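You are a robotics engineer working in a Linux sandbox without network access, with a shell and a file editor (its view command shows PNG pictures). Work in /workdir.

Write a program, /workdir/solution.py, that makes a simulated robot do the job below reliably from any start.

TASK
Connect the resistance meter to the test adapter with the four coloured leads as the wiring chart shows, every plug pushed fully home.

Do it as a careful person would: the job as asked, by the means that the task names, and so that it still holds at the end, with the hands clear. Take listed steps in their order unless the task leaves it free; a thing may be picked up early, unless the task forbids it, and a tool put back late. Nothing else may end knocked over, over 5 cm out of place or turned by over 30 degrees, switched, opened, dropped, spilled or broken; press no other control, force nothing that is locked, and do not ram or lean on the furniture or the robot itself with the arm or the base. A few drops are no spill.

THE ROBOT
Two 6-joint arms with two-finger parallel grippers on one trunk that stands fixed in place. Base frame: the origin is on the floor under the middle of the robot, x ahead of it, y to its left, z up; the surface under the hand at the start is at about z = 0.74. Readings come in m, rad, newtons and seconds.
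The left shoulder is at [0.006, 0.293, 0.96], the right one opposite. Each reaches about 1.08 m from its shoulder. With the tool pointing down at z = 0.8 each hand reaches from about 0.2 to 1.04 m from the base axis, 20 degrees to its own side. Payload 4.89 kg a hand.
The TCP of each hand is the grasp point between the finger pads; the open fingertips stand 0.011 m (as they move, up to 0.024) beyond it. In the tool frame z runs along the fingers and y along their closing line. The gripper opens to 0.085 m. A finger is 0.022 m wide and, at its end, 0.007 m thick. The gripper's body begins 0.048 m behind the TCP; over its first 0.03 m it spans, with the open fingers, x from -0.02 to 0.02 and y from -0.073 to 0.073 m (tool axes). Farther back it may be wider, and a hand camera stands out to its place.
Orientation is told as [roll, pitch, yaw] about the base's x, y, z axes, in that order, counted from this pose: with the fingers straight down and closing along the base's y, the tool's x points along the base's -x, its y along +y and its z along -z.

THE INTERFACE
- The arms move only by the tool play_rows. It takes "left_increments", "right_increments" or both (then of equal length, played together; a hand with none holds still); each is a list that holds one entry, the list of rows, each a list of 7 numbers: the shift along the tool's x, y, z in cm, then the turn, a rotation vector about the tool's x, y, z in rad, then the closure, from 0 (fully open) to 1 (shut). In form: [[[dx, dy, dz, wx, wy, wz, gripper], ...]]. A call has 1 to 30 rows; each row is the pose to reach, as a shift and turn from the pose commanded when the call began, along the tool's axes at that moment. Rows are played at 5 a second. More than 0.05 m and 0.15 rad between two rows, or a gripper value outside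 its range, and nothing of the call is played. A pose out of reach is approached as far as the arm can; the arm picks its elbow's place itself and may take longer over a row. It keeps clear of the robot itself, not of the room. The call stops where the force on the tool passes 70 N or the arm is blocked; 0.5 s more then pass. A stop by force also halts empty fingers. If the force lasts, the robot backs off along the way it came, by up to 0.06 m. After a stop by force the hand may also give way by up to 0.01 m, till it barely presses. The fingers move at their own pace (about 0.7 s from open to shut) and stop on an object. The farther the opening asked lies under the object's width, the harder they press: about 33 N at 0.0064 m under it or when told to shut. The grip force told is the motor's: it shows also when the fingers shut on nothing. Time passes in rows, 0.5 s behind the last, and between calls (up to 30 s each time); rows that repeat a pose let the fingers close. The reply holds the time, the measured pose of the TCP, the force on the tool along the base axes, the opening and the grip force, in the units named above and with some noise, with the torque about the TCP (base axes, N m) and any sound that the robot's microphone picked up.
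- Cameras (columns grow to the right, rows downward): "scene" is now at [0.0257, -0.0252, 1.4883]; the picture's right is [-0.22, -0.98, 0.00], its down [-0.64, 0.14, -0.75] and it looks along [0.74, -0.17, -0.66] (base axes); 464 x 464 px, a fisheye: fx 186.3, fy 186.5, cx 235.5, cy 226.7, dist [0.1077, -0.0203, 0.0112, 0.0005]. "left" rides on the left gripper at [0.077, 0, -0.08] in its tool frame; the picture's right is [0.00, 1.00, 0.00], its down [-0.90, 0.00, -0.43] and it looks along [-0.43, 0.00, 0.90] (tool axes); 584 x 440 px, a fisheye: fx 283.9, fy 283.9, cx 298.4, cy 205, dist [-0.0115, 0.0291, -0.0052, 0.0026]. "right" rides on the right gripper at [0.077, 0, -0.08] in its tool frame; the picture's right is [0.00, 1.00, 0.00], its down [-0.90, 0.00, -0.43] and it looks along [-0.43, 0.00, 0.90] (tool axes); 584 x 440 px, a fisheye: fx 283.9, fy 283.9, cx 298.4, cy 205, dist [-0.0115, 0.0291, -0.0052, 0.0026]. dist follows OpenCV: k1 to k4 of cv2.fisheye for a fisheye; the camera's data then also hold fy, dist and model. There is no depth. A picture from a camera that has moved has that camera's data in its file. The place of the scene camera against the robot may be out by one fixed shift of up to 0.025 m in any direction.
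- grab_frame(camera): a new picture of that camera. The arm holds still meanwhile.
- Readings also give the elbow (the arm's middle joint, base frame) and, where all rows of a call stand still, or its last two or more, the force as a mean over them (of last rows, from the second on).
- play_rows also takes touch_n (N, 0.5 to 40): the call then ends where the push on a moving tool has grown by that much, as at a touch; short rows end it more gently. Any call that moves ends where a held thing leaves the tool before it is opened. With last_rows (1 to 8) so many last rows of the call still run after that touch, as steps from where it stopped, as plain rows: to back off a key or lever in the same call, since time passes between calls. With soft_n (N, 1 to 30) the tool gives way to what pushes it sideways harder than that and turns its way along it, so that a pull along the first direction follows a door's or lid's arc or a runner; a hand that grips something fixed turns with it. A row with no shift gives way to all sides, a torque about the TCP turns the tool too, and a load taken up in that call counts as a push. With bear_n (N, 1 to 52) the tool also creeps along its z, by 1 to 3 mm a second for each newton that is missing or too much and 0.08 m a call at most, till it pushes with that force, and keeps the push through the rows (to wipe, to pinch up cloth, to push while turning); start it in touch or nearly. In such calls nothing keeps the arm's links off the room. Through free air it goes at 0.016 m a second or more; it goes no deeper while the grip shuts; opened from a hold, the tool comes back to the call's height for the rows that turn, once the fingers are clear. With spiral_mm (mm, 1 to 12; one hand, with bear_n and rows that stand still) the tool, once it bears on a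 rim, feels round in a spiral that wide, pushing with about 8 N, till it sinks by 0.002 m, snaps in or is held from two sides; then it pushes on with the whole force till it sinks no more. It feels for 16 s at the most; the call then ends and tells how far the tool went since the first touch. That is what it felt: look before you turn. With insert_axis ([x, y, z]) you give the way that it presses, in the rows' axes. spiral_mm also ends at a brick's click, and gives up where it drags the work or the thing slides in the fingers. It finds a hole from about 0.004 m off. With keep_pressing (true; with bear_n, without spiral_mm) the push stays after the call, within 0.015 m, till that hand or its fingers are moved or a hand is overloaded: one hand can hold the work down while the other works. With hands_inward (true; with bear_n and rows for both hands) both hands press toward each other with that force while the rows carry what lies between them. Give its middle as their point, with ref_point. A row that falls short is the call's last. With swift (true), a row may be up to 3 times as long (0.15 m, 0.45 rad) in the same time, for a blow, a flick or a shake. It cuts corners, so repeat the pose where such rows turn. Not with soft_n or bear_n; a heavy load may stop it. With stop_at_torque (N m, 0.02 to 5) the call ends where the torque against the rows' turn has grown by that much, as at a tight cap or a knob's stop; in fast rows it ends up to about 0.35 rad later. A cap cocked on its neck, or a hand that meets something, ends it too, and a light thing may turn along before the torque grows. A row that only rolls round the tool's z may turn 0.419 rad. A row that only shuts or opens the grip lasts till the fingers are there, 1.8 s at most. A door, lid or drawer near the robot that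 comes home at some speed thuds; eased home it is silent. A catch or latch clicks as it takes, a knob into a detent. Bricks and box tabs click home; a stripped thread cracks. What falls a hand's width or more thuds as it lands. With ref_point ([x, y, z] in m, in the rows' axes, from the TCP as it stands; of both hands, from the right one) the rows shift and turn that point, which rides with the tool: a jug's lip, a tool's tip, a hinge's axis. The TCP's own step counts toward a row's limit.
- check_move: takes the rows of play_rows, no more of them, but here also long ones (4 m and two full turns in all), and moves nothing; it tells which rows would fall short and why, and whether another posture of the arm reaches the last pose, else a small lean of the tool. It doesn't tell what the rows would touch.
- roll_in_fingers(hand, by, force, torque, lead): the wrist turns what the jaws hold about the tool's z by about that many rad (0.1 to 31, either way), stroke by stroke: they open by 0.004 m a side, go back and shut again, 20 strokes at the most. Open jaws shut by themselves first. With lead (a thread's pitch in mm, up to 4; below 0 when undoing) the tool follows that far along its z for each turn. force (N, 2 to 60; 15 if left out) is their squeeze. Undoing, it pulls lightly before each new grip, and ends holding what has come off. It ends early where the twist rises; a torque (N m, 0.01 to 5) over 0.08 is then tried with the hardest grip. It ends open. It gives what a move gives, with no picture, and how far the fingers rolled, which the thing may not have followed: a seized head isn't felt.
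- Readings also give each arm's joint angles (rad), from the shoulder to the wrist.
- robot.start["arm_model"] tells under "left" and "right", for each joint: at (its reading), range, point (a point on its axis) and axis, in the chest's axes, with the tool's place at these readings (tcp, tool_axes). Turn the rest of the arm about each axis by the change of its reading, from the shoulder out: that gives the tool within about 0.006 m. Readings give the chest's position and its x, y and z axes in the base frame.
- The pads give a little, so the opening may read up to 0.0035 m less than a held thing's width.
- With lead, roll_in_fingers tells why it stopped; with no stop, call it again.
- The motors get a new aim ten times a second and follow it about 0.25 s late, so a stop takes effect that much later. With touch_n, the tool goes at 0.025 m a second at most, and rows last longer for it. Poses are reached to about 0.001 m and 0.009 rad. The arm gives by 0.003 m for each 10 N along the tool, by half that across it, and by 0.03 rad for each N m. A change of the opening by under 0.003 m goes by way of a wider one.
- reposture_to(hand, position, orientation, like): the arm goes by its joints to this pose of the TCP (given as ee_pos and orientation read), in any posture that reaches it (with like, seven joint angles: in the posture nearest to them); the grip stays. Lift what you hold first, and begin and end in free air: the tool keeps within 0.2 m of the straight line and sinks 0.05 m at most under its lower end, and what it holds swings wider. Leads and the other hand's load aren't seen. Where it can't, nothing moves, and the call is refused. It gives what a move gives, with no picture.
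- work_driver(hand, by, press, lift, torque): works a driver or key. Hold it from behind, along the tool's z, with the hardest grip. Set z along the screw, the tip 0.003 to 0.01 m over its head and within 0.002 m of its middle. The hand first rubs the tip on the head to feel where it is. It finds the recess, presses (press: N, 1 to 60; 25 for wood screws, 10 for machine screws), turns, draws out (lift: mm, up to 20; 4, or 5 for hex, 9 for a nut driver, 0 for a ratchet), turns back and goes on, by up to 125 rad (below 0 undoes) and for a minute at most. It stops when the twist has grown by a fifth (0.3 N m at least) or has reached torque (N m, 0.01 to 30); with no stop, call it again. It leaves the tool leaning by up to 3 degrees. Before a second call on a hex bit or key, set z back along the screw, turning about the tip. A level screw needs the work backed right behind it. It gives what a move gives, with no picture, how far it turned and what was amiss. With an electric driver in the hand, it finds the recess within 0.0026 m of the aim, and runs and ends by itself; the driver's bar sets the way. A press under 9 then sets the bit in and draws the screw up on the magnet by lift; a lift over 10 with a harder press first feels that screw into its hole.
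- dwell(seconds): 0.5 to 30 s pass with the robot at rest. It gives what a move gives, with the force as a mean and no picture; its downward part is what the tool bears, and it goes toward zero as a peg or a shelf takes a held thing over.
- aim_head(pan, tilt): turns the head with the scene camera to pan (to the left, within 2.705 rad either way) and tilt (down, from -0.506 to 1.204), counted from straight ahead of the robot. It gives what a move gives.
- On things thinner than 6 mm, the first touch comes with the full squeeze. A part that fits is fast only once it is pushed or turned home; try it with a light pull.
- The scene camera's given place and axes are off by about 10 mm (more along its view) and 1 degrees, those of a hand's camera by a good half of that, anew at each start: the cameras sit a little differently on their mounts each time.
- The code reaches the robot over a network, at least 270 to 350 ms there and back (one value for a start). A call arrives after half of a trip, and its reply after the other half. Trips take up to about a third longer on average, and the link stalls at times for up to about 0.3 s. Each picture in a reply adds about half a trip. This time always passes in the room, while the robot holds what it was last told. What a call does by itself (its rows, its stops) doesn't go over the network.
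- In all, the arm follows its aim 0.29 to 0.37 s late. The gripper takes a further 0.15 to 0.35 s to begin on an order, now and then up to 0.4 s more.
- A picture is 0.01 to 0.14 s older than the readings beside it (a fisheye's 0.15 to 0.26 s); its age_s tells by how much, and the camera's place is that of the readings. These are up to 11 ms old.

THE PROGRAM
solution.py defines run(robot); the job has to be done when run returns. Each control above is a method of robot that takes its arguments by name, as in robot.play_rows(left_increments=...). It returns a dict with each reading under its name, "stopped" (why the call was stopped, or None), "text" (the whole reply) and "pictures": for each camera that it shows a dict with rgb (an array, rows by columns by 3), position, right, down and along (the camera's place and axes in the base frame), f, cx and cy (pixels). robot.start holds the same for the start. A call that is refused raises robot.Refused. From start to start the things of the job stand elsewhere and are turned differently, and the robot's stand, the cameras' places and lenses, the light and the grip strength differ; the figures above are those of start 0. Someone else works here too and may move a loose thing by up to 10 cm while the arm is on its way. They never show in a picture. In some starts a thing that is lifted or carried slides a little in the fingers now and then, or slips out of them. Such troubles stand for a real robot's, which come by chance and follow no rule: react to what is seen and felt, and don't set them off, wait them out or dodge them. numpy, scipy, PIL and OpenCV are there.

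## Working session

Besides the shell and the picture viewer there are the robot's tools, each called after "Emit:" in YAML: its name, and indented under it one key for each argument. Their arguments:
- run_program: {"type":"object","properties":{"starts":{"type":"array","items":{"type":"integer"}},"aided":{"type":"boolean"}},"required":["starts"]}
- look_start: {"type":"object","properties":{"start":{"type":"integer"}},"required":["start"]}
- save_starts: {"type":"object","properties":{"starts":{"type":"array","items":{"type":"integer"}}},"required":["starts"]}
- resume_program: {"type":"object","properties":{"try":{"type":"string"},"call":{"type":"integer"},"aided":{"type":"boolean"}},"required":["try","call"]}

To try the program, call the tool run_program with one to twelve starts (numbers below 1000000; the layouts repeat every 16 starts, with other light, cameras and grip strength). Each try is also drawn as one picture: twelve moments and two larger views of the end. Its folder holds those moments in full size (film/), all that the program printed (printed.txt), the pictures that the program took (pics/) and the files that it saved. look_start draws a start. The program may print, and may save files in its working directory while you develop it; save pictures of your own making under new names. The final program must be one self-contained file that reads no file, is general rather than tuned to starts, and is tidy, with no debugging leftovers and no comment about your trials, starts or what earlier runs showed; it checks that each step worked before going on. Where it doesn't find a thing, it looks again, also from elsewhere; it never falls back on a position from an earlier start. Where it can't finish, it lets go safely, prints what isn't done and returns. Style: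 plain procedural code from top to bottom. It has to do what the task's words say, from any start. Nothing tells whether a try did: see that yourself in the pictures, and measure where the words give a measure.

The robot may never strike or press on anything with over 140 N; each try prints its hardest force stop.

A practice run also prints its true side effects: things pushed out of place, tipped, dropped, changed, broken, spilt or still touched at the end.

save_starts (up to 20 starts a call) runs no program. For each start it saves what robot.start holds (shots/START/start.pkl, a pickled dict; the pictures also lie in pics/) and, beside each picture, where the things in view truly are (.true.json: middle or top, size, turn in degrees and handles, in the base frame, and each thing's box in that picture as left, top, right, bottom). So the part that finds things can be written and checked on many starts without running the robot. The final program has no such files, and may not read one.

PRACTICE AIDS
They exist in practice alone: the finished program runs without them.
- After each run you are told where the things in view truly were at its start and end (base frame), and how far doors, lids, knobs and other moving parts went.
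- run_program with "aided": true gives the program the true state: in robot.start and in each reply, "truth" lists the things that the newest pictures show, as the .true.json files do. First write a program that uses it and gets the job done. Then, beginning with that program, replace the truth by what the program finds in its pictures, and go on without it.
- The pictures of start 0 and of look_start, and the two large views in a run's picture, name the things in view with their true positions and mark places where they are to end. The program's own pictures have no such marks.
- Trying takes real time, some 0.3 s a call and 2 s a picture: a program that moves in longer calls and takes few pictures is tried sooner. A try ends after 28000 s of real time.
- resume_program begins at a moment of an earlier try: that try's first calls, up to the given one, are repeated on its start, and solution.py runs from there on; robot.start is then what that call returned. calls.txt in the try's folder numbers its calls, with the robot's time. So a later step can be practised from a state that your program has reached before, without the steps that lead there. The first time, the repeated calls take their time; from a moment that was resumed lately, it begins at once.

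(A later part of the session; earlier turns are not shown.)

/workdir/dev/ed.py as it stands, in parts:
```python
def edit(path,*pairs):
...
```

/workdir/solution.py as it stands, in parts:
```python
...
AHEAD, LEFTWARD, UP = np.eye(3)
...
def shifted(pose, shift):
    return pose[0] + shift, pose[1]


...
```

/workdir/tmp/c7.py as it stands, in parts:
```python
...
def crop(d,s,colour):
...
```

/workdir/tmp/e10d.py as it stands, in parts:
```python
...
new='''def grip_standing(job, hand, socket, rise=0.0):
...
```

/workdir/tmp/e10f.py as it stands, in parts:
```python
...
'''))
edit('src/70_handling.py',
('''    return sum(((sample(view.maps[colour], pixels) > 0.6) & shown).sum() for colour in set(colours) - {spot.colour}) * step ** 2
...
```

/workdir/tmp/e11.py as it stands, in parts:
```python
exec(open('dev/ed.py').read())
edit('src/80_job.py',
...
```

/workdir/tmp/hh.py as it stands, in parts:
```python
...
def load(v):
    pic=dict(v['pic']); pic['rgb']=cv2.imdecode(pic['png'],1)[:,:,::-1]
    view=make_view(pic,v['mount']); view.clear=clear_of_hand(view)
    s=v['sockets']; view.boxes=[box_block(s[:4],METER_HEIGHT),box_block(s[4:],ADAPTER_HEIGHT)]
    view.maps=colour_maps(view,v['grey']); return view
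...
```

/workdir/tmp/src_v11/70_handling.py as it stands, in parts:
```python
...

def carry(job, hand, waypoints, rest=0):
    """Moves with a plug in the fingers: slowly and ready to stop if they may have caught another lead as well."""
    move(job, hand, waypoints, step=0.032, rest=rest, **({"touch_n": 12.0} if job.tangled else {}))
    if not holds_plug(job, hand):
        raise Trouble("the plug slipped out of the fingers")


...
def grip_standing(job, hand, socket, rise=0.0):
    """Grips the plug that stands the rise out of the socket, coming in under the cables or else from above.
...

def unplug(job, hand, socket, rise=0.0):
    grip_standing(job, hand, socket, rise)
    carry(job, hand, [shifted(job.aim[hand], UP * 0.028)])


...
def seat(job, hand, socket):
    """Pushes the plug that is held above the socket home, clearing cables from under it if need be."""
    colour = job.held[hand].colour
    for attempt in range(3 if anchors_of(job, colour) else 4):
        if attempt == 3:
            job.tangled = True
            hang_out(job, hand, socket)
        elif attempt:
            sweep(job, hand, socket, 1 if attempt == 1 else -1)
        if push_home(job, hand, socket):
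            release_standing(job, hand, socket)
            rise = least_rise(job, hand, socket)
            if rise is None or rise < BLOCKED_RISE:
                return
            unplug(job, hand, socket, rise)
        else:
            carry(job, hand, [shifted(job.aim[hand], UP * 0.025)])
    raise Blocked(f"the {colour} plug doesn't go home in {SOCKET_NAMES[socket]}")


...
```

```bash
cd /workdir && cat src/10_head.py
```

```text
"""Connects a resistance meter to its test adapter with four banana leads, as the wiring chart shows.

The hand cameras are calibrated on the sockets, and the wiring is read from the chart. A plug lies
flat and has to go in upright, so a hand grips it leaning about 45 degrees one way and inserts it
leaning the other way. A plug that can't be gripped so is first laid on a free spot.
"""
from functools import lru_cache
from itertools import combinations, islice, product
from types import SimpleNamespace

import cv2
import numpy as np
from scipy.optimize import least_squares
from scipy.spatial.transform import Rotation

COLOURS = ("red", "yellow", "green", "black")
SOCKET_NAMES = ("FORCE HI", "SENSE HI", "SENSE LO", "FORCE LO", "A", "B", "C", "D")
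HANDS = ("right", "left")
AHEAD, LEFTWARD, UP = np.eye(3)

# Sizes of the equipment, in metres.
PLUG_WIDTH, PLUG_LENGTH, PIN_LENGTH, SLEEVE_LENGTH = 0.014, 0.034, 0.018, 0.0094
CABLE_LENGTH = 0.46
SOCKET_PITCH, RING_RADIUS = 0.044, 0.0087
BOX_FRONT, BOX_BACK, BOX_HALF_WIDTH = 0.030, 0.110, 0.095
METER_HEIGHT, ADAPTER_HEIGHT = 0.0556, 0.0456
BENCH_FRONT, BENCH_HALF_WIDTH = 0.215, 0.55
CHART_ROW_PITCH = 0.048

# The robot.
TOOL_DOWN = np.diag([-1.0, 1.0, -1.0])
CAMERA_AT = np.array([0.077, 0.0, -0.08])
CAMERA_AXES = np.array([[0.0, 1.0, 0.0], [-0.9031, 0.0, -0.4295], [-0.4295, 0.0, 0.9031]]).T
FULL_GAP, FINGER_HALF_WIDTH = 0.085, 0.011
NOMINAL_TABLE = 0.74

# How plugs are handled: the openings for a lying and a standing one, the first lift, the working grip's leans.
OPEN_GAP, STANDING_GAP, LIFT, WORKING_LEANS = 0.03, 0.026, 0.05, np.radians([45, 35])

# The push on a plug; how high one may seem to stand and still be home, and how high one with a cable under it stands.
PUSH, HOME_TOLERANCE, BLOCKED_RISE = 20.0, 0.0012, 0.002

# Seconds after which no further plug is taken up.
PATIENCE = 4000


class Trouble(Exception):
    """A step didn't work out."""


class Blocked(Trouble):
    """A plug doesn't go all the way into its socket."""


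class Missing(Trouble):
    """No plug of a lead lies where it can be taken."""


# ---------------------------------------------------------------- geometry

def unit(v):
    return np.asarray(v, float) / np.linalg.norm(v)


def heading(angle):
    return np.array([np.cos(angle), np.sin(angle), 0.0])


def turn(rotation_vector):
    return Rotation.from_rotvec(rotation_vector).as_matrix()


def turn_between(first, second):
    """The rotation vector from one orientation to another, in the first one's axes."""
    return Rotation.from_matrix(first.T @ second).as_rotvec()


def tool_axes(roll=0.0, pitch=0.0, yaw=0.0):
    return Rotation.from_euler("xyz", [roll, pitch, yaw]).as_matrix() @ TOOL_DOWN


# ---------------------------------------------------------------- cameras

def make_view(picture, mount):
    """A hand camera's picture with the tool's pose and the camera's pose on the calibrated mount."""
    given = np.column_stack([picture["right"], picture["down"], picture["along"]])
    axes = Rotation.from_matrix(given @ CAMERA_AXES.T).as_matrix()
    view = SimpleNamespace(rgb=np.asarray(picture["rgb"], np.float32), dist=np.asarray(picture["dist"]),
                           focal=np.array([picture["f"], picture["fy"]]),
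                           centre=np.array([picture["cx"], picture["cy"]]),
                           tcp=np.asarray(picture["position"]) - axes @ CAMERA_AT, tool=axes)
    set_mount(view, mount)
    return view


def set_mount(view, mount):
    view.eye = view.tcp + view.tool @ (CAMERA_AT + mount[:3])
    view.axes = view.tool @ turn(mount[3:]) @ CAMERA_AXES


def project(view, points):
    q = (np.asarray(points) - view.eye) @ view.axes
    radius = np.hypot(q[..., 0], q[..., 1])
    angle = np.arctan2(radius, q[..., 2])
    bent = angle * np.polyval([*view.dist[::-1], 1.0], angle ** 2)
    return view.centre + view.focal * q[..., :2] * (bent / np.maximum(radius, 1e-9))[..., None]


def sight_lines(view, pixels):
    xy = (np.asarray(pixels, float) - view.centre) / view.focal
    bent = np.maximum(np.linalg.norm(xy, axis=-1, keepdims=True), 1e-9)
    angle = bent
    for _ in range(12):
        angle = bent / np.polyval([*view.dist[::-1], 1.0], angle ** 2)
    return np.concatenate([xy / bent * np.sin(angle), np.cos(angle)], axis=-1) @ view.axes.T


def on_level(view, pixels, height):
    """Where the pixels' lines of sight meet a level plane."""
    lines = sight_lines(view, pixels)
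    return view.eye + lines * ((height - view.eye[2]) / lines[..., 2:])


def sample(image, pixels):
    """The image's values at the pixels, 0 outside it."""
    pixels = np.asarray(pixels, np.float32)
    grid = pixels if pixels.ndim == 3 else pixels.reshape(1, -1, 2)
    values = cv2.remap(image, grid[..., 0], grid[..., 1], cv2.INTER_LINEAR)
    return values.reshape(pixels.shape[:-1] + image.shape[2:])


def level_grid(centre, half_x, half_y, step):
    """Points of a level rectangle: x grows with the row, y with the column."""
    xs = np.arange(-round(half_x / step), round(half_x / step) + 1) * step
    ys = np.arange(-round(half_y / step), round(half_y / step) + 1) * step
    x, y = np.meshgrid(xs, ys, indexing="ij")
    return np.asarray(centre) + np.stack([x, y, np.zeros_like(x)], axis=-1)


def peaks(score, least, spacing):
    """(row, column) of the local maxima above a least score, the best first."""
    top = cv2.dilate(score, np.ones((spacing, spacing), np.uint8))
    rows, columns = np.nonzero((score >= top) & (score > least))
    order = np.argsort(-score[rows, columns])
    return list(zip(rows[order], columns[order]))
```

```bash
cd /workdir && python3 - <<'EOF'
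exec(open('dev/ed.py').read())
edit('src/70_handling.py',
('def carry(job, hand, waypoints, rest=0):','def carry(job, hand, waypoints, rest=0, wary=True):'),
('**({"touch_n": 12.0} if job.tangled else {})','**({"touch_n": 12.0} if wary and job.tangled else {})'),
('''def unplug(job, hand, socket, rise=0.0):
    grip_standing(job, hand, socket, rise)
    carry(job, hand, [shifted(job.aim[hand], UP * 0.028)])
''','''def draw_out(job, hand):
    """Pulls the held plug up out of its socket, whose hold on the pin must not count as a caught lead."""
    carry(job, hand, [shifted(job.aim[hand], UP * 0.028)], wary=False)


def unplug(job, hand, socket, rise=0.0):
    grip_standing(job, hand, socket, rise)
    draw_out(job, hand)
'''),
('            carry(job, hand, [shifted(job.aim[hand], UP * 0.025)])\n','            draw_out(job, hand)\n'))
EOF
./build.sh final && diff solution.py tmp/final_v11.py; awk 'length>120' solution.py; cp solution.py tmp/final_v12.py; cp -r src tmp/src_v12
```

```text
1635 solution.py
1184c1184
< def carry(job, hand, waypoints, rest=0, wary=True):
---
> def carry(job, hand, waypoints, rest=0):
1186c1186
<     move(job, hand, waypoints, step=0.032, rest=rest, **({"touch_n": 12.0} if wary and job.tangled else {}))
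---
>     move(job, hand, waypoints, step=0.032, rest=rest, **({"touch_n": 12.0} if job.tangled else {}))
1369,1373d1368
< def draw_out(job, hand):
<     """Pulls the held plug up out of its socket, whose hold on the pin must not count as a caught lead."""
<     carry(job, hand, [shifted(job.aim[hand], UP * 0.028)], wary=False)
< 
< 
1376c1371
<     draw_out(job, hand)
---
>     carry(job, hand, [shifted(job.aim[hand], UP * 0.028)])
1425c1420
<             draw_out(job, hand)
---
>             carry(job, hand, [shifted(job.aim[hand], UP * 0.025)])
```

Emit:
run_program:
  starts: [124,125,126,127,128,129,130,131,132,133,134,135]

```text
start 124: the program ran to its end; ended at 737 s after 296 calls; force stops 0; side effects: none; picture: runs/034_start124/film.png
truly, at the start (base frame, m): red lead middle [0.841, -0.532, 0.743]; red plug middle [0.722, -0.453, 0.747], turned -65.0 degrees; red plug middle [0.747, -0.506, 0.747], turned -66.0 degrees; yellow lead middle [0.89, 0.112, 0.743]; yellow plug middle [0.757, 0.184, 0.747], turned -108.0 degrees; yellow plug middle [0.739, 0.13, 0.747], turned -105.0 degrees; green lead middle [0.916, -0.702, 0.743]; green plug middle [0.764, -0.699, 0.747], turned -80.0 degrees; green plug middle [0.774, -0.756, 0.747], turned -80.0 degrees; black lead middle [0.871, 0.056, 0.743]; black plug middle [0.732, -0.006, 0.747], turned -54.0 degrees; black plug middle [0.766, -0.053, 0.747], turned -58.0 degrees
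truly, at the end (base frame, m): red lead middle [0.79, -0.287, 0.82]; red plug middle [0.805, -0.099, 0.809], turned -89.0 degrees; red plug middle [0.805, -0.417, 0.799], turned -90.0 degrees; yellow lead middle [0.804, -0.223, 0.816]; yellow plug middle [0.805, -0.143, 0.809], turned -90.0 degrees; yellow plug middle [0.805, -0.329, 0.799], turned 1.0 degrees; green lead middle [0.857, -0.321, 0.828]; green plug middle [0.805, -0.187, 0.809], turned -179.0 degrees; green plug middle [0.805, -0.461, 0.799], turned -90.0 degrees; black lead middle [0.815, -0.307, 0.811]; black plug middle [0.805, -0.231, 0.808], turned -89.0 degrees; black plug middle [0.805, -0.373, 0.798], turned 0.0 degrees
black plug is in FORCE LO
black plug is in B
yellow plug is in SENSE HI
yellow plug is in A
green plug is in D
green plug is in SENSE LO
red plug is in C
red plug is in FORCE HI
all eight plugs are home

start 125: the program ran to its end; ended at 909 s after 344 calls; force stops 0; side effects: none; picture: runs/034_start125/film.png
truly, at the start (base frame, m): red lead middle [0.874, -0.559, 0.743]; red plug middle [0.728, -0.517, 0.747], turned -95.0 degrees; red plug middle [0.723, -0.575, 0.747], turned -95.0 degrees; yellow lead middle [0.977, 0.223, 0.743]; yellow plug middle [0.833, 0.178, 0.747], turned -62.0 degrees; yellow plug middle [0.86, 0.127, 0.747], turned -62.0 degrees; green lead middle [0.816, -0.717, 0.743]; green plug middle [0.67, -0.676, 0.747], turned -95.0 degrees; green plug middle [0.665, -0.734, 0.747], turned -95.0 degrees; black lead middle [0.869, -0.027, 0.743]; black plug middle [0.773, -0.029, 0.747], turned -128.0 degrees; black plug middle [0.737, -0.074, 0.747], turned -128.0 degrees
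truly, at the end (base frame, m): red lead middle [0.835, -0.256, 0.839]; red plug middle [0.805, -0.099, 0.809], turned 179.0 degrees; red plug middle [0.805, -0.417, 0.799], turned -91.0 degrees; yellow lead middle [0.777, -0.222, 0.804]; yellow plug middle [0.805, -0.143, 0.809], turned -90.0 degrees; yellow plug middle [0.805, -0.329, 0.799], turned -91.0 degrees; green lead middle [0.812, -0.317, 0.832]; green plug middle [0.805, -0.187, 0.809], turned 179.0 degrees; green plug middle [0.805, -0.461, 0.799], turned -90.0 degrees; black lead middle [0.812, -0.246, 0.827]; black plug middle [0.805, -0.231, 0.809], turned -91.0 degrees; black plug middle [0.805, -0.373, 0.799], turned -90.0 degrees
black plug is in FORCE LO
the black plug doesn't go home in B
black plug is in B
yellow plug is in SENSE HI
yellow plug is in A
green plug is in D
green plug is in SENSE LO
red plug is in C
red plug is in FORCE HI
all eight plugs are home

start 126: the program ran to its end; ended at 898 s after 369 calls; force stops 0; side effects: none; picture: runs/034_start126/film.png
truly, at the start (base frame, m): red lead middle [0.87, -0.597, 0.742]; red plug middle [0.745, -0.532, 0.747], turned -121.0 degrees; red plug middle [0.715, -0.582, 0.747], turned -121.0 degrees; yellow lead middle [0.905, 0.157, 0.743]; yellow plug middle [0.755, 0.182, 0.747], turned -88.0 degrees; yellow plug middle [0.757, 0.124, 0.747], turned -88.0 degrees; green lead middle [0.938, -0.689, 0.743]; green plug middle [0.792, -0.649, 0.747], turned -94.0 degrees; green plug middle [0.788, -0.707, 0.747], turned -94.0 degrees; black lead middle [0.798, -0.028, 0.742]; black plug middle [0.675, -0.094, 0.747], turned -67.0 degrees; black plug middle [0.698, -0.147, 0.747], turned -67.0 degrees
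truly, at the end (base frame, m): red lead middle [0.804, -0.284, 0.849]; red plug middle [0.805, -0.099, 0.809], turned -90.0 degrees; red plug middle [0.805, -0.417, 0.799], turned -90.0 degrees; yellow lead middle [0.792, -0.27, 0.817]; yellow plug middle [0.805, -0.143, 0.809], turned -88.0 degrees; yellow plug middle [0.805, -0.329, 0.799], turned 180.0 degrees; green lead middle [0.877, -0.339, 0.811]; green plug middle [0.805, -0.187, 0.809], turned -89.0 degrees; green plug middle [0.805, -0.461, 0.799], turned -89.0 degrees; black lead middle [0.774, -0.257, 0.799]; black plug middle [0.805, -0.231, 0.809], turned -90.0 degrees; black plug middle [0.805, -0.373, 0.799], turned 0.0 degrees
black plug is in FORCE LO
black plug is in B
yellow plug is in SENSE HI
the yellow plug doesn't go home in A
the black lead is in the way and comes out of B for now
yellow plug is in A
black plug is in B
green plug is in D
green plug is in SENSE LO
red plug is in C
red plug is in FORCE HI
all eight plugs are home

start 127: the program ran to its end; ended at 594 s after 264 calls; force stops 0; side effects: none; picture: runs/034_start127/film.png
truly, at the start (base frame, m): red lead middle [0.798, -0.605, 0.744]; red plug middle [0.657, -0.556, 0.747], turned -99.0 degrees; red plug middle [0.648, -0.613, 0.747], turned -99.0 degrees; yellow lead middle [0.81, 0.025, 0.743]; yellow plug middle [0.668, 0.08, 0.747], turned -100.0 degrees; yellow plug middle [0.658, 0.023, 0.747], turned -100.0 degrees; green lead middle [0.932, -0.549, 0.743]; green plug middle [0.783, -0.577, 0.747], turned -68.0 degrees; green plug middle [0.805, -0.631, 0.747], turned -68.0 degrees; black lead middle [0.974, 0.106, 0.743]; black plug middle [0.837, 0.041, 0.747], turned -53.0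 degrees; black plug middle [0.872, -0.006, 0.747], turned -53.0 degrees
truly, at the end (base frame, m): red lead middle [0.807, -0.284, 0.821]; red plug middle [0.805, -0.099, 0.809], turned 180.0 degrees; red plug middle [0.805, -0.417, 0.798], turned -90.0 degrees; yellow lead middle [0.786, -0.211, 0.802]; yellow plug middle [0.805, -0.143, 0.809], turned -90.0 degrees; yellow plug middle [0.805, -0.329, 0.799], turned 0.0 degrees; green lead middle [0.849, -0.32, 0.832]; green plug middle [0.805, -0.187, 0.809], turned -180.0 degrees; green plug middle [0.805, -0.461, 0.799], turned -90.0 degrees; black lead middle [0.775, -0.302, 0.802]; black plug middle [0.805, -0.231, 0.809], turned -90.0 degrees; black plug middle [0.805, -0.373, 0.799], turned -91.0 degrees
black plug is in FORCE LO
black plug is in B
yellow plug is in SENSE HI
yellow plug is in A
red plug is in C
red plug is in FORCE HI
green plug is in D
green plug is in SENSE LO
all eight plugs are home

start 128: the program ran to its end; ended at 831 s after 345 calls; force stops 0; side effects: none; picture: runs/034_start128/film.png
truly, at the start (base frame, m): red lead middle [0.876, -0.497, 0.742]; red plug middle [0.72, -0.504, 0.747], turned -60.0 degrees; red plug middle [0.749, -0.554, 0.747], turned -60.0 degrees; yellow lead middle [0.97, 0.261, 0.743]; yellow plug middle [0.819, 0.271, 0.747], turned -83.0 degrees; yellow plug middle [0.826, 0.213, 0.747], turned -83.0 degrees; green lead middle [0.927, -0.669, 0.743]; green plug middle [0.786, -0.615, 0.747], turned -100.0 degrees; green plug middle [0.776, -0.672, 0.747], turned -100.0 degrees; black lead middle [0.867, 0.025, 0.743]; black plug middle [0.771, 0.02, 0.747], turned -127.0 degrees; black plug middle [0.737, -0.027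, 0.747], turned -127.0 degrees
truly, at the end (base frame, m): red lead middle [0.794, -0.233, 0.823]; red plug middle [0.805, -0.367, 0.799], turned -91.0 degrees; red plug middle [0.805, -0.049, 0.809], turned -91.0 degrees; yellow lead middle [0.776, -0.175, 0.803]; yellow plug middle [0.805, -0.093, 0.809], turned -90.0 degrees; yellow plug middle [0.805, -0.279, 0.799], turned -90.0 degrees; green lead middle [0.872, -0.288, 0.814]; green plug middle [0.805, -0.137, 0.809], turned 179.0 degrees; green plug middle [0.805, -0.411, 0.799], turned -91.0 degrees; black lead middle [0.798, -0.172, 0.813]; black plug middle [0.805, -0.181, 0.809], turned -91.0 degrees; black plug middle [0.805, -0.323, 0.799], turned -90.0 degrees
black plug is in FORCE LO
black plug is in B
yellow plug is in SENSE HI
yellow plug is in A
green plug is in D
green plug is in SENSE LO
red plug is in C
red plug is in FORCE HI
all eight plugs are home

start 129: the program ran to its end; ended at 1238 s after 471 calls; force stops 0; side effects: none; picture: runs/034_start129/film.png
truly, at the start (base frame, m): red lead middle [0.809, -0.549, 0.743]; red plug middle [0.693, -0.453, 0.747], turned -113.0 degrees; red plug middle [0.663, -0.505, 0.747], turned -119.0 degrees; yellow lead middle [0.82, 0.243, 0.743]; yellow plug middle [0.669, 0.244, 0.747], turned -79.0 degrees; yellow plug middle [0.68, 0.187, 0.747], turned -79.0 degrees; green lead middle [0.873, -0.535, 0.744]; green plug middle [0.727, -0.573, 0.747], turned -68.0 degrees; green plug middle [0.75, -0.625, 0.747], turned -66.0 degrees; black lead middle [0.81, 0.068, 0.742]; black plug middle [0.681, 0.039, 0.747], turned -90.0 degrees; black plug middle [0.682, -0.019, 0.747], turned -90.0 degrees
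truly, at the end (base frame, m): red lead middle [0.803, -0.198, 0.848]; red plug middle [0.805, 0.001, 0.809], turned 90.0 degrees; red plug middle [0.805, -0.317, 0.799], turned -90.0 degrees; yellow lead middle [0.86, -0.126, 0.83]; yellow plug middle [0.805, -0.043, 0.809], turned -91.0 degrees; yellow plug middle [0.805, -0.229, 0.799], turned -178.0 degrees; green lead middle [0.792, -0.244, 0.823]; green plug middle [0.805, -0.087, 0.809], turned -90.0 degrees; green plug middle [0.805, -0.361, 0.799], turned -91.0 degrees; black lead middle [0.777, -0.139, 0.802]; black plug middle [0.805, -0.131, 0.809], turned -91.0 degrees; black plug middle [0.805, -0.273, 0.799], turned 0.0 degrees
black plug is in FORCE LO
black plug is in B
yellow plug is in SENSE HI
the yellow plug doesn't go home in A
the black lead is in the way and comes out of B for now
yellow plug is in A
black plug is in B
green plug is in D
the green plug doesn't go home in SENSE LO
the black lead is in the way and comes out of FORCE LO for now
green plug is in SENSE LO
black plug is in FORCE LO
red plug is in C
red plug is in FORCE HI
a cable keeps the fingers from the plug in A
not confirmed: the plug in A may not be fully home

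start 130: the program ran to its end; ended at 727 s after 292 calls; force stops 0; side effects: none; picture: runs/034_start130/film.png
truly, at the start (base frame, m): red lead middle [0.809, -0.524, 0.742]; red plug middle [0.66, -0.486, 0.747], turned -63.0 degrees; red plug middle [0.687, -0.537, 0.747], turned -63.0 degrees; yellow lead middle [0.807, 0.115, 0.743]; yellow plug middle [0.657, 0.135, 0.747], turned -86.0 degrees; yellow plug middle [0.661, 0.077, 0.747], turned -86.0 degrees; green lead middle [0.791, -0.667, 0.743]; green plug middle [0.642, -0.637, 0.747], turned -90.0 degrees; green plug middle [0.642, -0.695, 0.747], turned -90.0 degrees; black lead middle [0.848, -0.015, 0.743]; black plug middle [0.728, -0.046, 0.747], turned -91.0 degrees; black plug middle [0.728, -0.104, 0.747], turned -91.0 degrees
truly, at the end (base frame, m): red lead middle [0.799, -0.293, 0.846]; red plug middle [0.805, -0.099, 0.809], turned -91.0 degrees; red plug middle [0.805, -0.417, 0.799], turned -90.0 degrees; yellow lead middle [0.802, -0.219, 0.809]; yellow plug middle [0.805, -0.143, 0.809], turned -89.0 degrees; yellow plug middle [0.805, -0.329, 0.799], turned 0.0 degrees; green lead middle [0.832, -0.329, 0.812]; green plug middle [0.805, -0.187, 0.809], turned -179.0 degrees; green plug middle [0.805, -0.461, 0.799], turned -90.0 degrees; black lead middle [0.766, -0.258, 0.794]; black plug middle [0.805, -0.231, 0.809], turned -90.0 degrees; black plug middle [0.805, -0.373, 0.799], turned -52.0 degrees
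black plug is in FORCE LO
black plug is in B
yellow plug is in SENSE HI
yellow plug is in A
green plug is in D
green plug is in SENSE LO
red plug is in C
red plug is in FORCE HI
all eight plugs are home

start 131: the program ran to its end; ended at 634 s after 269 calls; force stops 0; side effects: none; picture: runs/034_start131/film.png
truly, at the start (base frame, m): red lead middle [0.831, -0.583, 0.743]; red plug middle [0.724, -0.476, 0.747], turned -124.0 degrees; red plug middle [0.692, -0.525, 0.747], turned -124.0 degrees; yellow lead middle [0.841, 0.143, 0.743]; yellow plug middle [0.698, 0.192, 0.747], turned -98.0 degrees; yellow plug middle [0.69, 0.135, 0.747], turned -98.0 degrees; green lead middle [0.832, -0.791, 0.743]; green plug middle [0.711, -0.699, 0.747], turned -116.0 degrees; green plug middle [0.686, -0.751, 0.747], turned -116.0 degrees; black lead middle [0.967, 0.057, 0.743]; black plug middle [0.82, 0.022, 0.747], turned -66.0 degrees; black plug middle [0.844, -0.031, 0.747], turned -66.0 degrees
truly, at the end (base frame, m): red lead middle [0.838, -0.255, 0.841]; red plug middle [0.805, -0.099, 0.808], turned -180.0 degrees; red plug middle [0.805, -0.417, 0.799], turned -89.0 degrees; yellow lead middle [0.788, -0.21, 0.806]; yellow plug middle [0.805, -0.143, 0.809], turned -90.0 degrees; yellow plug middle [0.805, -0.329, 0.799], turned 0.0 degrees; green lead middle [0.844, -0.314, 0.816]; green plug middle [0.805, -0.187, 0.809], turned -90.0 degrees; green plug middle [0.805, -0.461, 0.799], turned -89.0 degrees; black lead middle [0.766, -0.3, 0.8]; black plug middle [0.805, -0.231, 0.809], turned -89.0 degrees; black plug middle [0.805, -0.373, 0.799], turned -89.0 degrees
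black plug is in FORCE LO
black plug is in B
yellow plug is in SENSE HI
yellow plug is in A
green plug is in D
green plug is in SENSE LO
red plug is in C
red plug is in FORCE HI
all eight plugs are home

start 132: the program ran to its end; ended at 676 s after 283 calls; force stops 0; side effects: none; picture: runs/034_start132/film.png
truly, at the start (base frame, m): red lead middle [0.986, -0.6, 0.743]; red plug middle [0.839, -0.565, 0.747], turned -92.0 degrees; red plug middle [0.837, -0.623, 0.747], turned -92.0 degrees; yellow lead middle [0.937, 0.105, 0.743]; yellow plug middle [0.793, 0.15, 0.747], turned -96.0 degrees; yellow plug middle [0.786, 0.092, 0.747], turned -96.0 degrees; green lead middle [0.802, -0.626, 0.742]; green plug middle [0.683, -0.555, 0.747], turned -61.0 degrees; green plug middle [0.711, -0.605, 0.747], turned -61.0 degrees; black lead middle [0.893, -0.015, 0.742]; black plug middle [0.76, 0.043, 0.747], turned -112.0 degrees; black plug middle [0.738, -0.011, 0.747], turned -112.0 degrees
truly, at the end (base frame, m): red lead middle [0.876, -0.265, 0.827]; red plug middle [0.805, -0.099, 0.809], turned -90.0 degrees; red plug middle [0.805, -0.417, 0.799], turned -89.0 degrees; yellow lead middle [0.794, -0.231, 0.805]; yellow plug middle [0.805, -0.143, 0.809], turned -88.0 degrees; yellow plug middle [0.805, -0.329, 0.799], turned -90.0 degrees; green lead middle [0.834, -0.343, 0.854]; green plug middle [0.805, -0.187, 0.809], turned -90.0 degrees; green plug middle [0.805, -0.461, 0.798], turned -90.0 degrees; black lead middle [0.879, -0.299, 0.808]; black plug middle [0.805, -0.231, 0.809], turned -90.0 degrees; black plug middle [0.805, -0.373, 0.799], turned 0.0 degrees
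black plug is in FORCE LO
black plug is in B
yellow plug is in SENSE HI
yellow plug is in A
green plug is in D
green plug is in SENSE LO
red plug is in C
red plug is in FORCE HI
all eight plugs are home

start 133: the program ran to its end; ended at 746 s after 318 calls; force stops 0; side effects: none; picture: runs/034_start133/film.png
truly, at the start (base frame, m): red lead middle [0.814, -0.499, 0.742]; red plug middle [0.667, -0.449, 0.747], turned -89.0 degrees; red plug middle [0.669, -0.507, 0.747], turned -89.0 degrees; yellow lead middle [0.954, 0.127, 0.743]; yellow plug middle [0.822, 0.201, 0.747], turned -108.0 degrees; yellow plug middle [0.804, 0.146, 0.747], turned -108.0 degrees; green lead middle [0.869, -0.662, 0.743]; green plug middle [0.719, -0.638, 0.747], turned -88.0 degrees; green plug middle [0.721, -0.695, 0.747], turned -88.0 degrees; black lead middle [0.917, 0.024, 0.743]; black plug middle [0.768, 0.052, 0.747], turned -87.0 degrees; black plug middle [0.771, -0.006, 0.747], turned -87.0 degrees
truly, at the end (base frame, m): red lead middle [0.806, -0.213, 0.866]; red plug middle [0.805, -0.049, 0.809], turned -90.0 degrees; red plug middle [0.805, -0.367, 0.799], turned -91.0 degrees; yellow lead middle [0.79, -0.18, 0.809]; yellow plug middle [0.805, -0.093, 0.809], turned -89.0 degrees; yellow plug middle [0.805, -0.279, 0.799], turned -90.0 degrees; green lead middle [0.861, -0.269, 0.823]; green plug middle [0.805, -0.137, 0.809], turned -91.0 degrees; green plug middle [0.805, -0.411, 0.799], turned -90.0 degrees; black lead middle [0.818, -0.211, 0.808]; black plug middle [0.805, -0.181, 0.809], turned -90.0 degrees; black plug middle [0.805, -0.323, 0.799], turned -90.0 degrees
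black plug is in FORCE LO
black plug is in B
yellow plug is in SENSE HI
yellow plug is in A
green plug is in D
green plug is in SENSE LO
red plug is in C
red plug is in FORCE HI
all eight plugs are home

start 134: the program ran to its end; ended at 1212 s after 494 calls; force stops 0; side effects: none; picture: runs/034_start134/film.png
truly, at the start (base frame, m): red lead middle [0.852, -0.646, 0.743]; red plug middle [0.741, -0.542, 0.747], turned -123.0 degrees; red plug middle [0.712, -0.592, 0.747], turned -123.0 degrees; yellow lead middle [0.977, 0.126, 0.743]; yellow plug middle [0.857, 0.218, 0.747], turned -116.0 degrees; yellow plug middle [0.831, 0.166, 0.747], turned -116.0 degrees; green lead middle [0.916, -0.757, 0.743]; green plug middle [0.812, -0.645, 0.747], turned -124.0 degrees; green plug middle [0.779, -0.694, 0.747], turned -126.0 degrees; black lead middle [0.975, -0.049, 0.743]; black plug middle [0.866, 0.056, 0.747], turned -123.0 degrees; black plug middle [0.834, 0.008, 0.747], turned -123.0 degrees
truly, at the end (base frame, m): red lead middle [0.838, -0.254, 0.836]; red plug middle [0.805, -0.099, 0.809], turned 180.0 degrees; red plug middle [0.805, -0.417, 0.799], turned -90.0 degrees; yellow lead middle [0.777, -0.224, 0.803]; yellow plug middle [0.805, -0.143, 0.809], turned -89.0 degrees; yellow plug middle [0.805, -0.329, 0.799], turned -90.0 degrees; green lead middle [0.833, -0.332, 0.813]; green plug middle [0.805, -0.187, 0.809], turned -90.0 degrees; green plug middle [0.805, -0.461, 0.799], turned -91.0 degrees; black lead middle [0.782, -0.314, 0.802]; black plug middle [0.805, -0.231, 0.809], turned -90.0 degrees; black plug middle [0.805, -0.373, 0.799], turned -90.0 degrees
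black plug is in FORCE LO
the black plug doesn't go home in B
black plug is in B
yellow plug is in SENSE HI
yellow plug is in A
green plug is in D
the grip on the green plug reads 0.0 mm
green plug is in SENSE LO
red plug is in C
red plug is in FORCE HI
all eight plugs are home

start 135: the program ran to its end; ended at 1023 s after 414 calls; force stops 0; side effects: none; picture: runs/034_start135/film.png
truly, at the start (base frame, m): red lead middle [0.802, -0.519, 0.742]; red plug middle [0.683, -0.423, 0.747], turned -86.0 degrees; red plug middle [0.687, -0.481, 0.747], turned -86.0 degrees; yellow lead middle [0.968, 0.225, 0.743]; yellow plug middle [0.82, 0.191, 0.747], turned -66.0 degrees; yellow plug middle [0.844, 0.138, 0.747], turned -66.0 degrees; green lead middle [0.925, -0.733, 0.743]; green plug middle [0.787, -0.671, 0.747], turned -103.0 degrees; green plug middle [0.774, -0.727, 0.747], turned -103.0 degrees; black lead middle [0.818, -0.032, 0.742]; black plug middle [0.699, -0.008, 0.747], turned -124.0 degrees; black plug middle [0.666, -0.056, 0.747], turned -124.0 degrees
truly, at the end (base frame, m): red lead middle [0.793, -0.281, 0.848]; red plug middle [0.805, -0.099, 0.809], turned -91.0 degrees; red plug middle [0.805, -0.417, 0.799], turned -90.0 degrees; yellow lead middle [0.799, -0.247, 0.825]; yellow plug middle [0.805, -0.143, 0.809], turned -90.0 degrees; yellow plug middle [0.805, -0.329, 0.799], turned -91.0 degrees; green lead middle [0.781, -0.329, 0.81]; green plug middle [0.805, -0.187, 0.809], turned -91.0 degrees; green plug middle [0.805, -0.461, 0.799], turned -91.0 degrees; black lead middle [0.763, -0.257, 0.796]; black plug middle [0.805, -0.231, 0.809], turned -90.0 degrees; black plug middle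 [0.805, -0.373, 0.799], turned -91.0 degrees
black plug is in FORCE LO
black plug is in B
yellow plug is in SENSE HI
the yellow plug doesn't go home in A
the black lead is in the way and comes out of B for now
yellow plug is in A
black plug is in B
green plug is in D
green plug is in SENSE LO
red plug is in C
red plug is in FORCE HI
all eight plugs are home
```

```bash
cd /workdir && python3 - <<'EOF'
import glob
from PIL import Image, ImageDraw
tiles=[]
for s in range(124,136):
    P=sorted(glob.glob(f'runs/034_start{s}/pics/*_right.png'))
    row=Image.new('RGB',(2*330,250))
    for k,p in enumerate((P[-6],P[-2])):
        im=Image.open(p).convert('RGB').crop((120,30,480,300)).resize((330,248))
        row.paste(im,(330*k,0))
    ImageDraw.Draw(row).text((4,4),str(s),fill=(255,0,255))
    tiles.append(row)
M=Image.new('RGB',(660*3,250*4))
for i,t in enumerate(tiles): M.paste(t,(660*(i%3),250*(i//3)))
M.save('tmp/end_034.png')
EOF
ls runs/034_start129 runs/034_start129/film; tail -30 runs/034_start129/calls.txt | cut -c1-200; grep -il "thud" runs/034_start*/* 2>/dev/null
```

```text
runs/034_start129:
calls.txt
film
film.png
pics
printed.txt
solution.py

runs/034_start129/film:
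00_0s.png
01_40s.png
02_90s.png
03_119s.png
04_175s.png
05_246s.png
06_390s.png
07_550s.png
08_778s.png
09_915s.png
10_1075s.png
11_1238s.png
442 1187.8 s grab_frame
443 1191.2 s play_rows
444 1191.5 s grab_frame
445 1193.4 s play_rows
446 1193.7 s grab_frame
447 1195.7 s play_rows
448 1196.0 s grab_frame
449 1199.0 s play_rows
450 1202.4 s play_rows
451 1203.9 s play_rows
452 1205.0 s play_rows
453 1207.9 s play_rows
454 1209.3 s play_rows
455 1211.9 s play_rows
456 1212.2 s grab_frame
457 1215.3 s play_rows
458 1215.6 s grab_frame
459 1217.6 s play_rows
460 1217.9 s grab_frame
461 1219.8 s play_rows
462 1220.1 s grab_frame
463 1224.2 s play_rows
464 1224.5 s grab_frame
465 1227.9 s play_rows
466 1228.2 s grab_frame
467 1230.1 s play_rows
468 1230.5 s grab_frame
469 1232.4 s play_rows
470 1232.7 s grab_frame
471 1237.5 s play_rows
```

View /workdir/tmp/end_034.png

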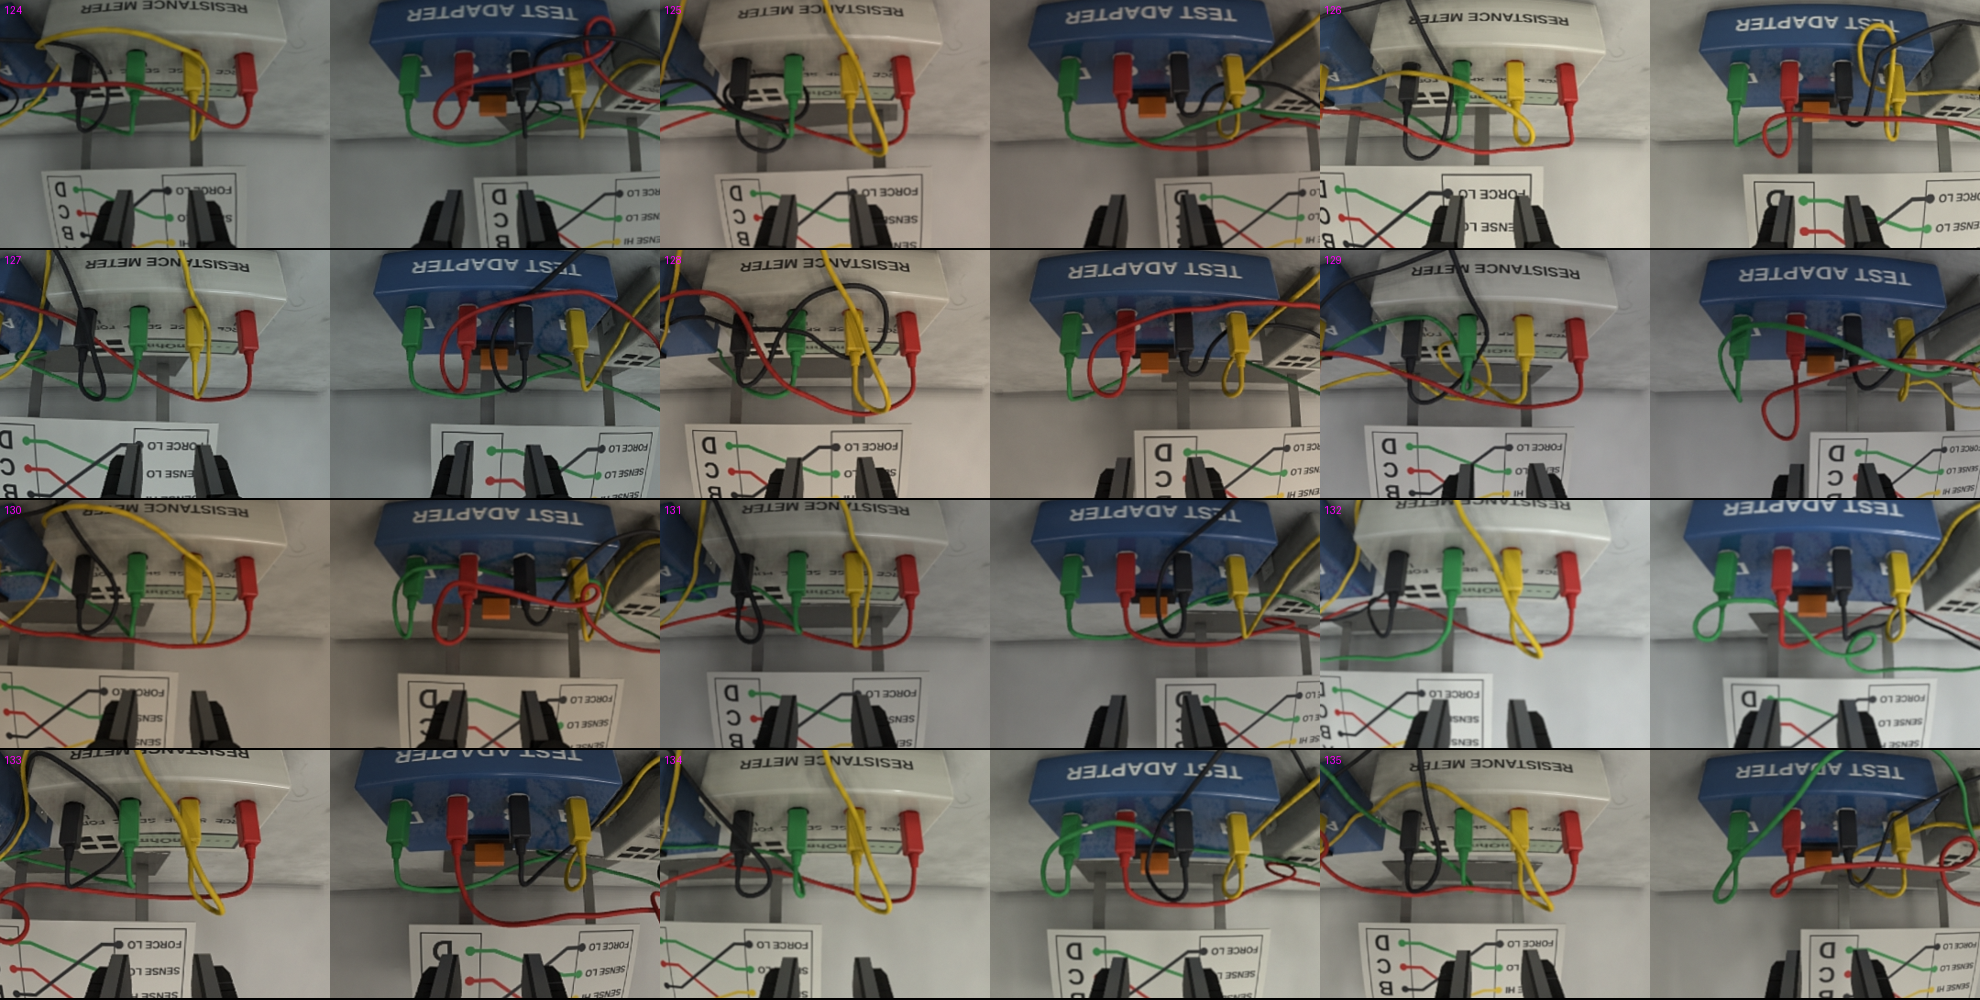

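View /workdir/runs/034_start129/film.png

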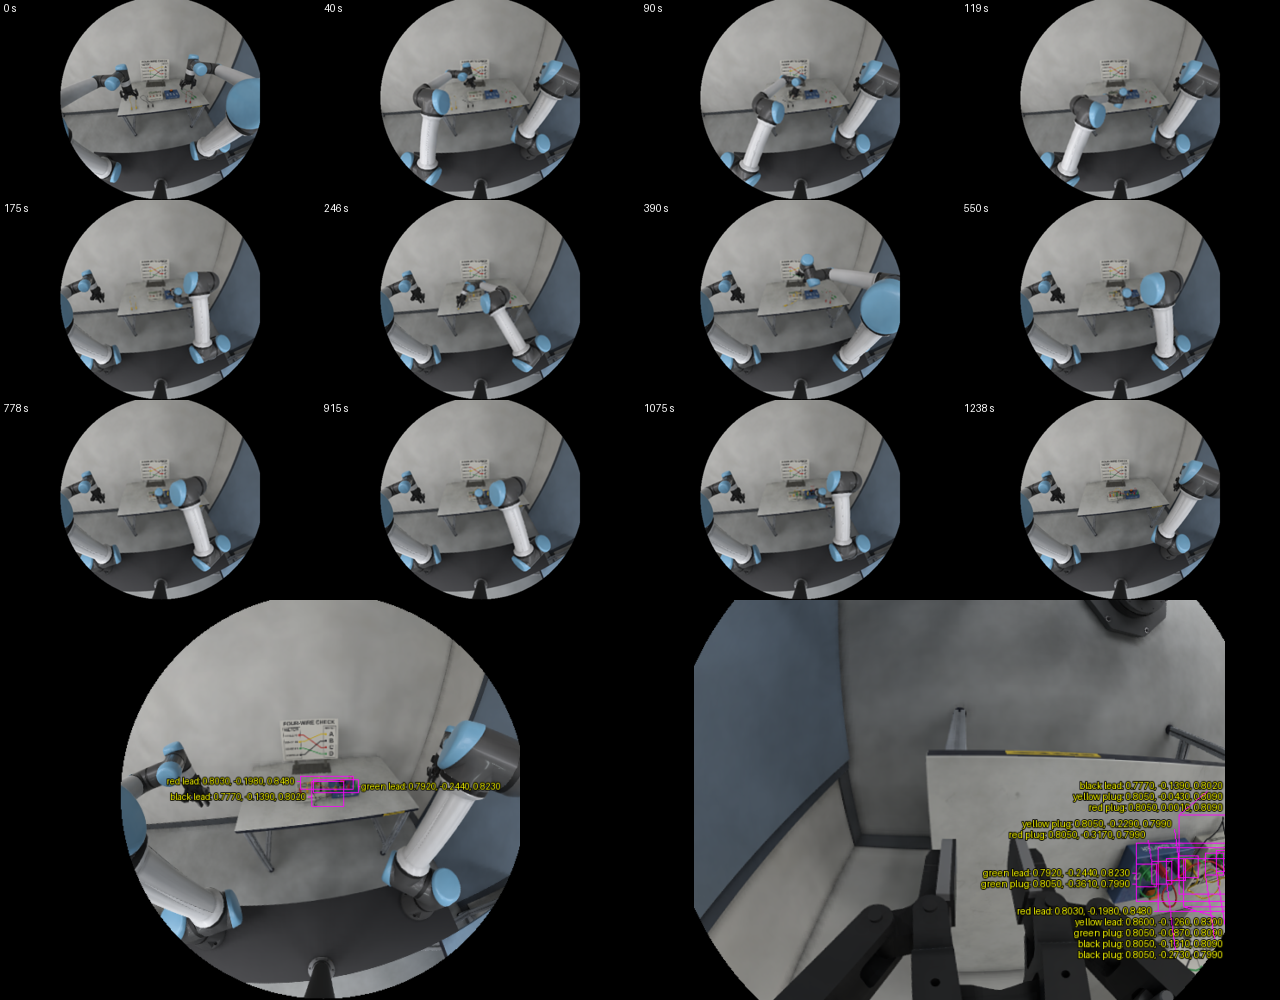

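```bash
cd /workdir && cmp solution.py runs/034_start135/solution.py && echo "solution.py is the tried file"; grep -nE "open\(|pickle|json|truth|np\.load|imread|imwrite|\.save|TODO|debug" solution.py; python3 -m pyflakes solution.py 2>&1 | head; python3 - <<'EOF'
import glob, json, numpy as np, re
P=sorted(glob.glob('runs/034_start134/pics/*.png'))
calls={int(l.split()[0]):l.split()[1] for l in open('runs/034_start134/calls.txt') if l[0].isdigit()}
for p in P:
    j=json.load(open(p[:-4]+'.json')); n=int(re.search(r'/(\d+)_',p).group(1))
    if n>250: print(p.split('/')[-1], calls.get(n), np.round(j['position'],2), np.round(j['along'],1))
EOF
```

```text
solution.py is the tried file
python3.13: No module named pyflakes
```

```bash
cd /workdir && python3 - <<'EOF'
import glob, json, numpy as np, re
P=sorted(glob.glob('runs/034_start134/pics/*.png'))
print(len(P))
for p in P[40:]:
    j=json.load(open(p[:-4]+'.json'))
    print(p.split('/')[-1], np.round(j['position'],2), np.round(j['along'],1))
EOF
```

```text
95
240_left.png [0.78 0.16 1.06] [ 0.5 -0.  -0.9]
242_left.png [0.8  0.18 0.91] [ 0.6 -0.1 -0.8]
256_left.png [0.75 0.14 1.06] [ 0.5  0.  -0.9]
258_left.png [0.7  0.15 0.92] [ 0.6  0.2 -0.8]
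277_right.png [ 0.62 -0.33  0.87] [ 0.9  0.  -0.3]
279_right.png [ 0.78 -0.69  1.08] [ 0.3  0.  -0.9]
281_right.png [ 0.7  -0.76  0.92] [ 0.6  0.2 -0.8]
292_right.png [ 0.73 -0.69  1.08] [ 0.3 -0.  -0.9]
294_right.png [ 0.75 -0.6   0.92] [ 0.1 -0.5 -0.8]
311_right.png [ 0.62 -0.46  0.87] [ 0.9 -0.  -0.3]
313_right.png [ 0.76 -0.65  1.07] [ 0.5 -0.  -0.9]
315_right.png [ 0.82 -0.54  0.92] [ 0.5 -0.4 -0.8]
327_right.png [ 0.71 -0.48  1.08] [ 0.3 -0.  -0.9]
329_right.png [ 0.66 -0.42  0.92] [ 0.6  0.  -0.8]
338_right.png [ 0.76 -0.46  1.08] [ 0.3 -0.  -0.9]
340_right.png [ 0.66 -0.44  0.92] [ 0.5  0.2 -0.8]
343_right.png [ 0.76 -0.46  1.08] [ 0.3  0.  -0.9]
345_right.png [ 0.66 -0.44  0.92] [ 0.5  0.2 -0.8]
363_right.png [ 0.62 -0.46  0.87] [ 0.9 -0.  -0.3]
365_right.png [ 0.71 -0.59  1.07] [ 0.3  0.  -0.9]
367_right.png [ 0.59 -0.61  0.92] [ 0.5 -0.1 -0.8]
377_right.png [ 0.7  -0.66  1.08] [ 0.3  0.  -0.9]
380_right.png [ 0.77 -0.6   0.92] [-0.2 -0.5 -0.8]
397_right.png [ 0.62 -0.18  0.88] [ 0.9 -0.  -0.3]
400_right.png [ 0.64 -0.25  0.9 ] [ 0.9  0.3 -0.1]
402_right.png [ 0.72 -0.59  1.07] [ 0.3 -0.  -0.9]
404_right.png [ 0.75 -0.5   0.92] [ 0.  -0.6 -0.8]
420_right.png [ 0.62 -0.42  0.87] [ 0.9  0.  -0.3]
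422_right.png [ 0.64 -0.48  0.89] [ 0.9  0.3 -0.1]
425_right.png [ 0.64 -0.35  0.89] [ 0.9 -0.3 -0.1]
443_right.png [ 0.62 -0.41  0.87] [ 0.9 -0.  -0.4]
445_right.png [ 0.64 -0.48  0.89] [ 0.9  0.3 -0.1]
447_right.png [ 0.64 -0.36  0.89] [ 0.9 -0.3 -0.1]
466_right.png [ 0.62 -0.42  0.87] [ 0.9  0.  -0.3]
468_right.png [ 0.77 -0.52  1.08] [ 0.3  0.  -0.9]
470_right.png [ 0.76 -0.61  0.92] [ 0.3  0.5 -0.8]
481_right.png [ 0.79 -0.6   1.07] [ 0.3 -0.  -0.9]
483_right.png [ 0.7  -0.54  0.92] [ 0.6 -0.1 -0.8]
501_right.png [ 0.62 -0.1   0.88] [ 0.9  0.  -0.3]
503_right.png [ 0.78 -0.17  1.05] [ 0.3  0.  -0.9]
505_right.png [ 0.63 -0.1   0.91] [ 0.9 -0.3 -0.1]
507_right.png [ 0.62 -0.16  0.91] [ 1.   0.  -0.1]
509_right.png [ 0.63 -0.23  0.9 ] [ 0.9  0.3 -0.1]
511_right.png [ 0.79 -0.39  1.03] [ 0.3 -0.  -0.9]
513_right.png [ 0.63 -0.33  0.9 ] [ 0.9 -0.3 -0.1]
515_right.png [ 0.62 -0.4   0.9 ] [ 1.   0.  -0.1]
517_right.png [ 0.63 -0.46  0.9 ] [ 0.9  0.3 -0.1]
533_right.png [ 0.78 -0.16  1.04] [ 0.3 -0.  -0.9]
536_right.png [ 0.63 -0.1   0.9 ] [ 0.9 -0.3 -0.1]
538_right.png [ 0.62 -0.16  0.9 ] [ 1.  -0.  -0.1]
540_right.png [ 0.63 -0.23  0.9 ] [ 0.9  0.3 -0.1]
542_right.png [ 0.78 -0.4   1.03] [ 0.3 -0.  -0.9]
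544_right.png [ 0.63 -0.33  0.89] [ 0.9 -0.3 -0.1]
546_right.png [ 0.62 -0.39  0.89] [ 1.  -0.  -0.1]
548_right.png [ 0.63 -0.46  0.89] [ 0.9  0.3 -0.1]
```

```bash
cd /workdir && python3 - <<'EOF'
from PIL import Image, ImageDraw
names=[338,340,343,345]
M=Image.new('RGB',(584*2,440*2))
for i,n in enumerate(names):
    im=Image.open(f'runs/034_start134/pics/{n}_right.png').convert('RGB'); ImageDraw.Draw(im).text((4,4),str(n),fill=(255,0,255))
    M.paste(im,(584*(i%2),440*(i//2)))
M.save('tmp/look_134.png')
EOF
sed -n '300,345p' runs/034_start134/calls.txt | tr '\n' ';'
```

```text
300 742.1 s play_rows;301 745.7 s play_rows;302 747.7 s play_rows;303 748.8 s play_rows;304 774.1 s play_rows;305 795.8 s play_rows;306 799.1 s play_rows;307 810.8 s play_rows;308 812.7 s play_rows;309 814.1 s play_rows;310 815.8 s play_rows;311 818.2 s play_rows;312 819.6 s play_rows;313 821.8 s play_rows;314 823.7 s play_rows;315 824.1 s grab_frame;316 827.1 s play_rows;317 827.5 s grab_frame;318 831.9 s play_rows;319 832.2 s grab_frame;320 837.6 s play_rows;321 839.0 s play_rows;322 841.0 s play_rows;323 842.9 s play_rows;324 848.0 s play_rows;325 850.1 s play_rows;326 851.9 s play_rows;327 853.4 s play_rows;328 856.6 s play_rows;329 857.0 s grab_frame;330 861.0 s play_rows;331 861.4 s grab_frame;332 866.8 s play_rows;333 868.9 s play_rows;334 870.3 s play_rows;335 872.3 s play_rows;336 874.0 s play_rows;337 881.0 s play_rows;338 886.7 s play_rows;339 889.8 s play_rows;340 893.2 s play_rows;341 894.9 s play_rows;342 896.3 s play_rows;343 898.0 s play_rows;344 900.5 s play_rows;345 901.9 s play_rows;
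```

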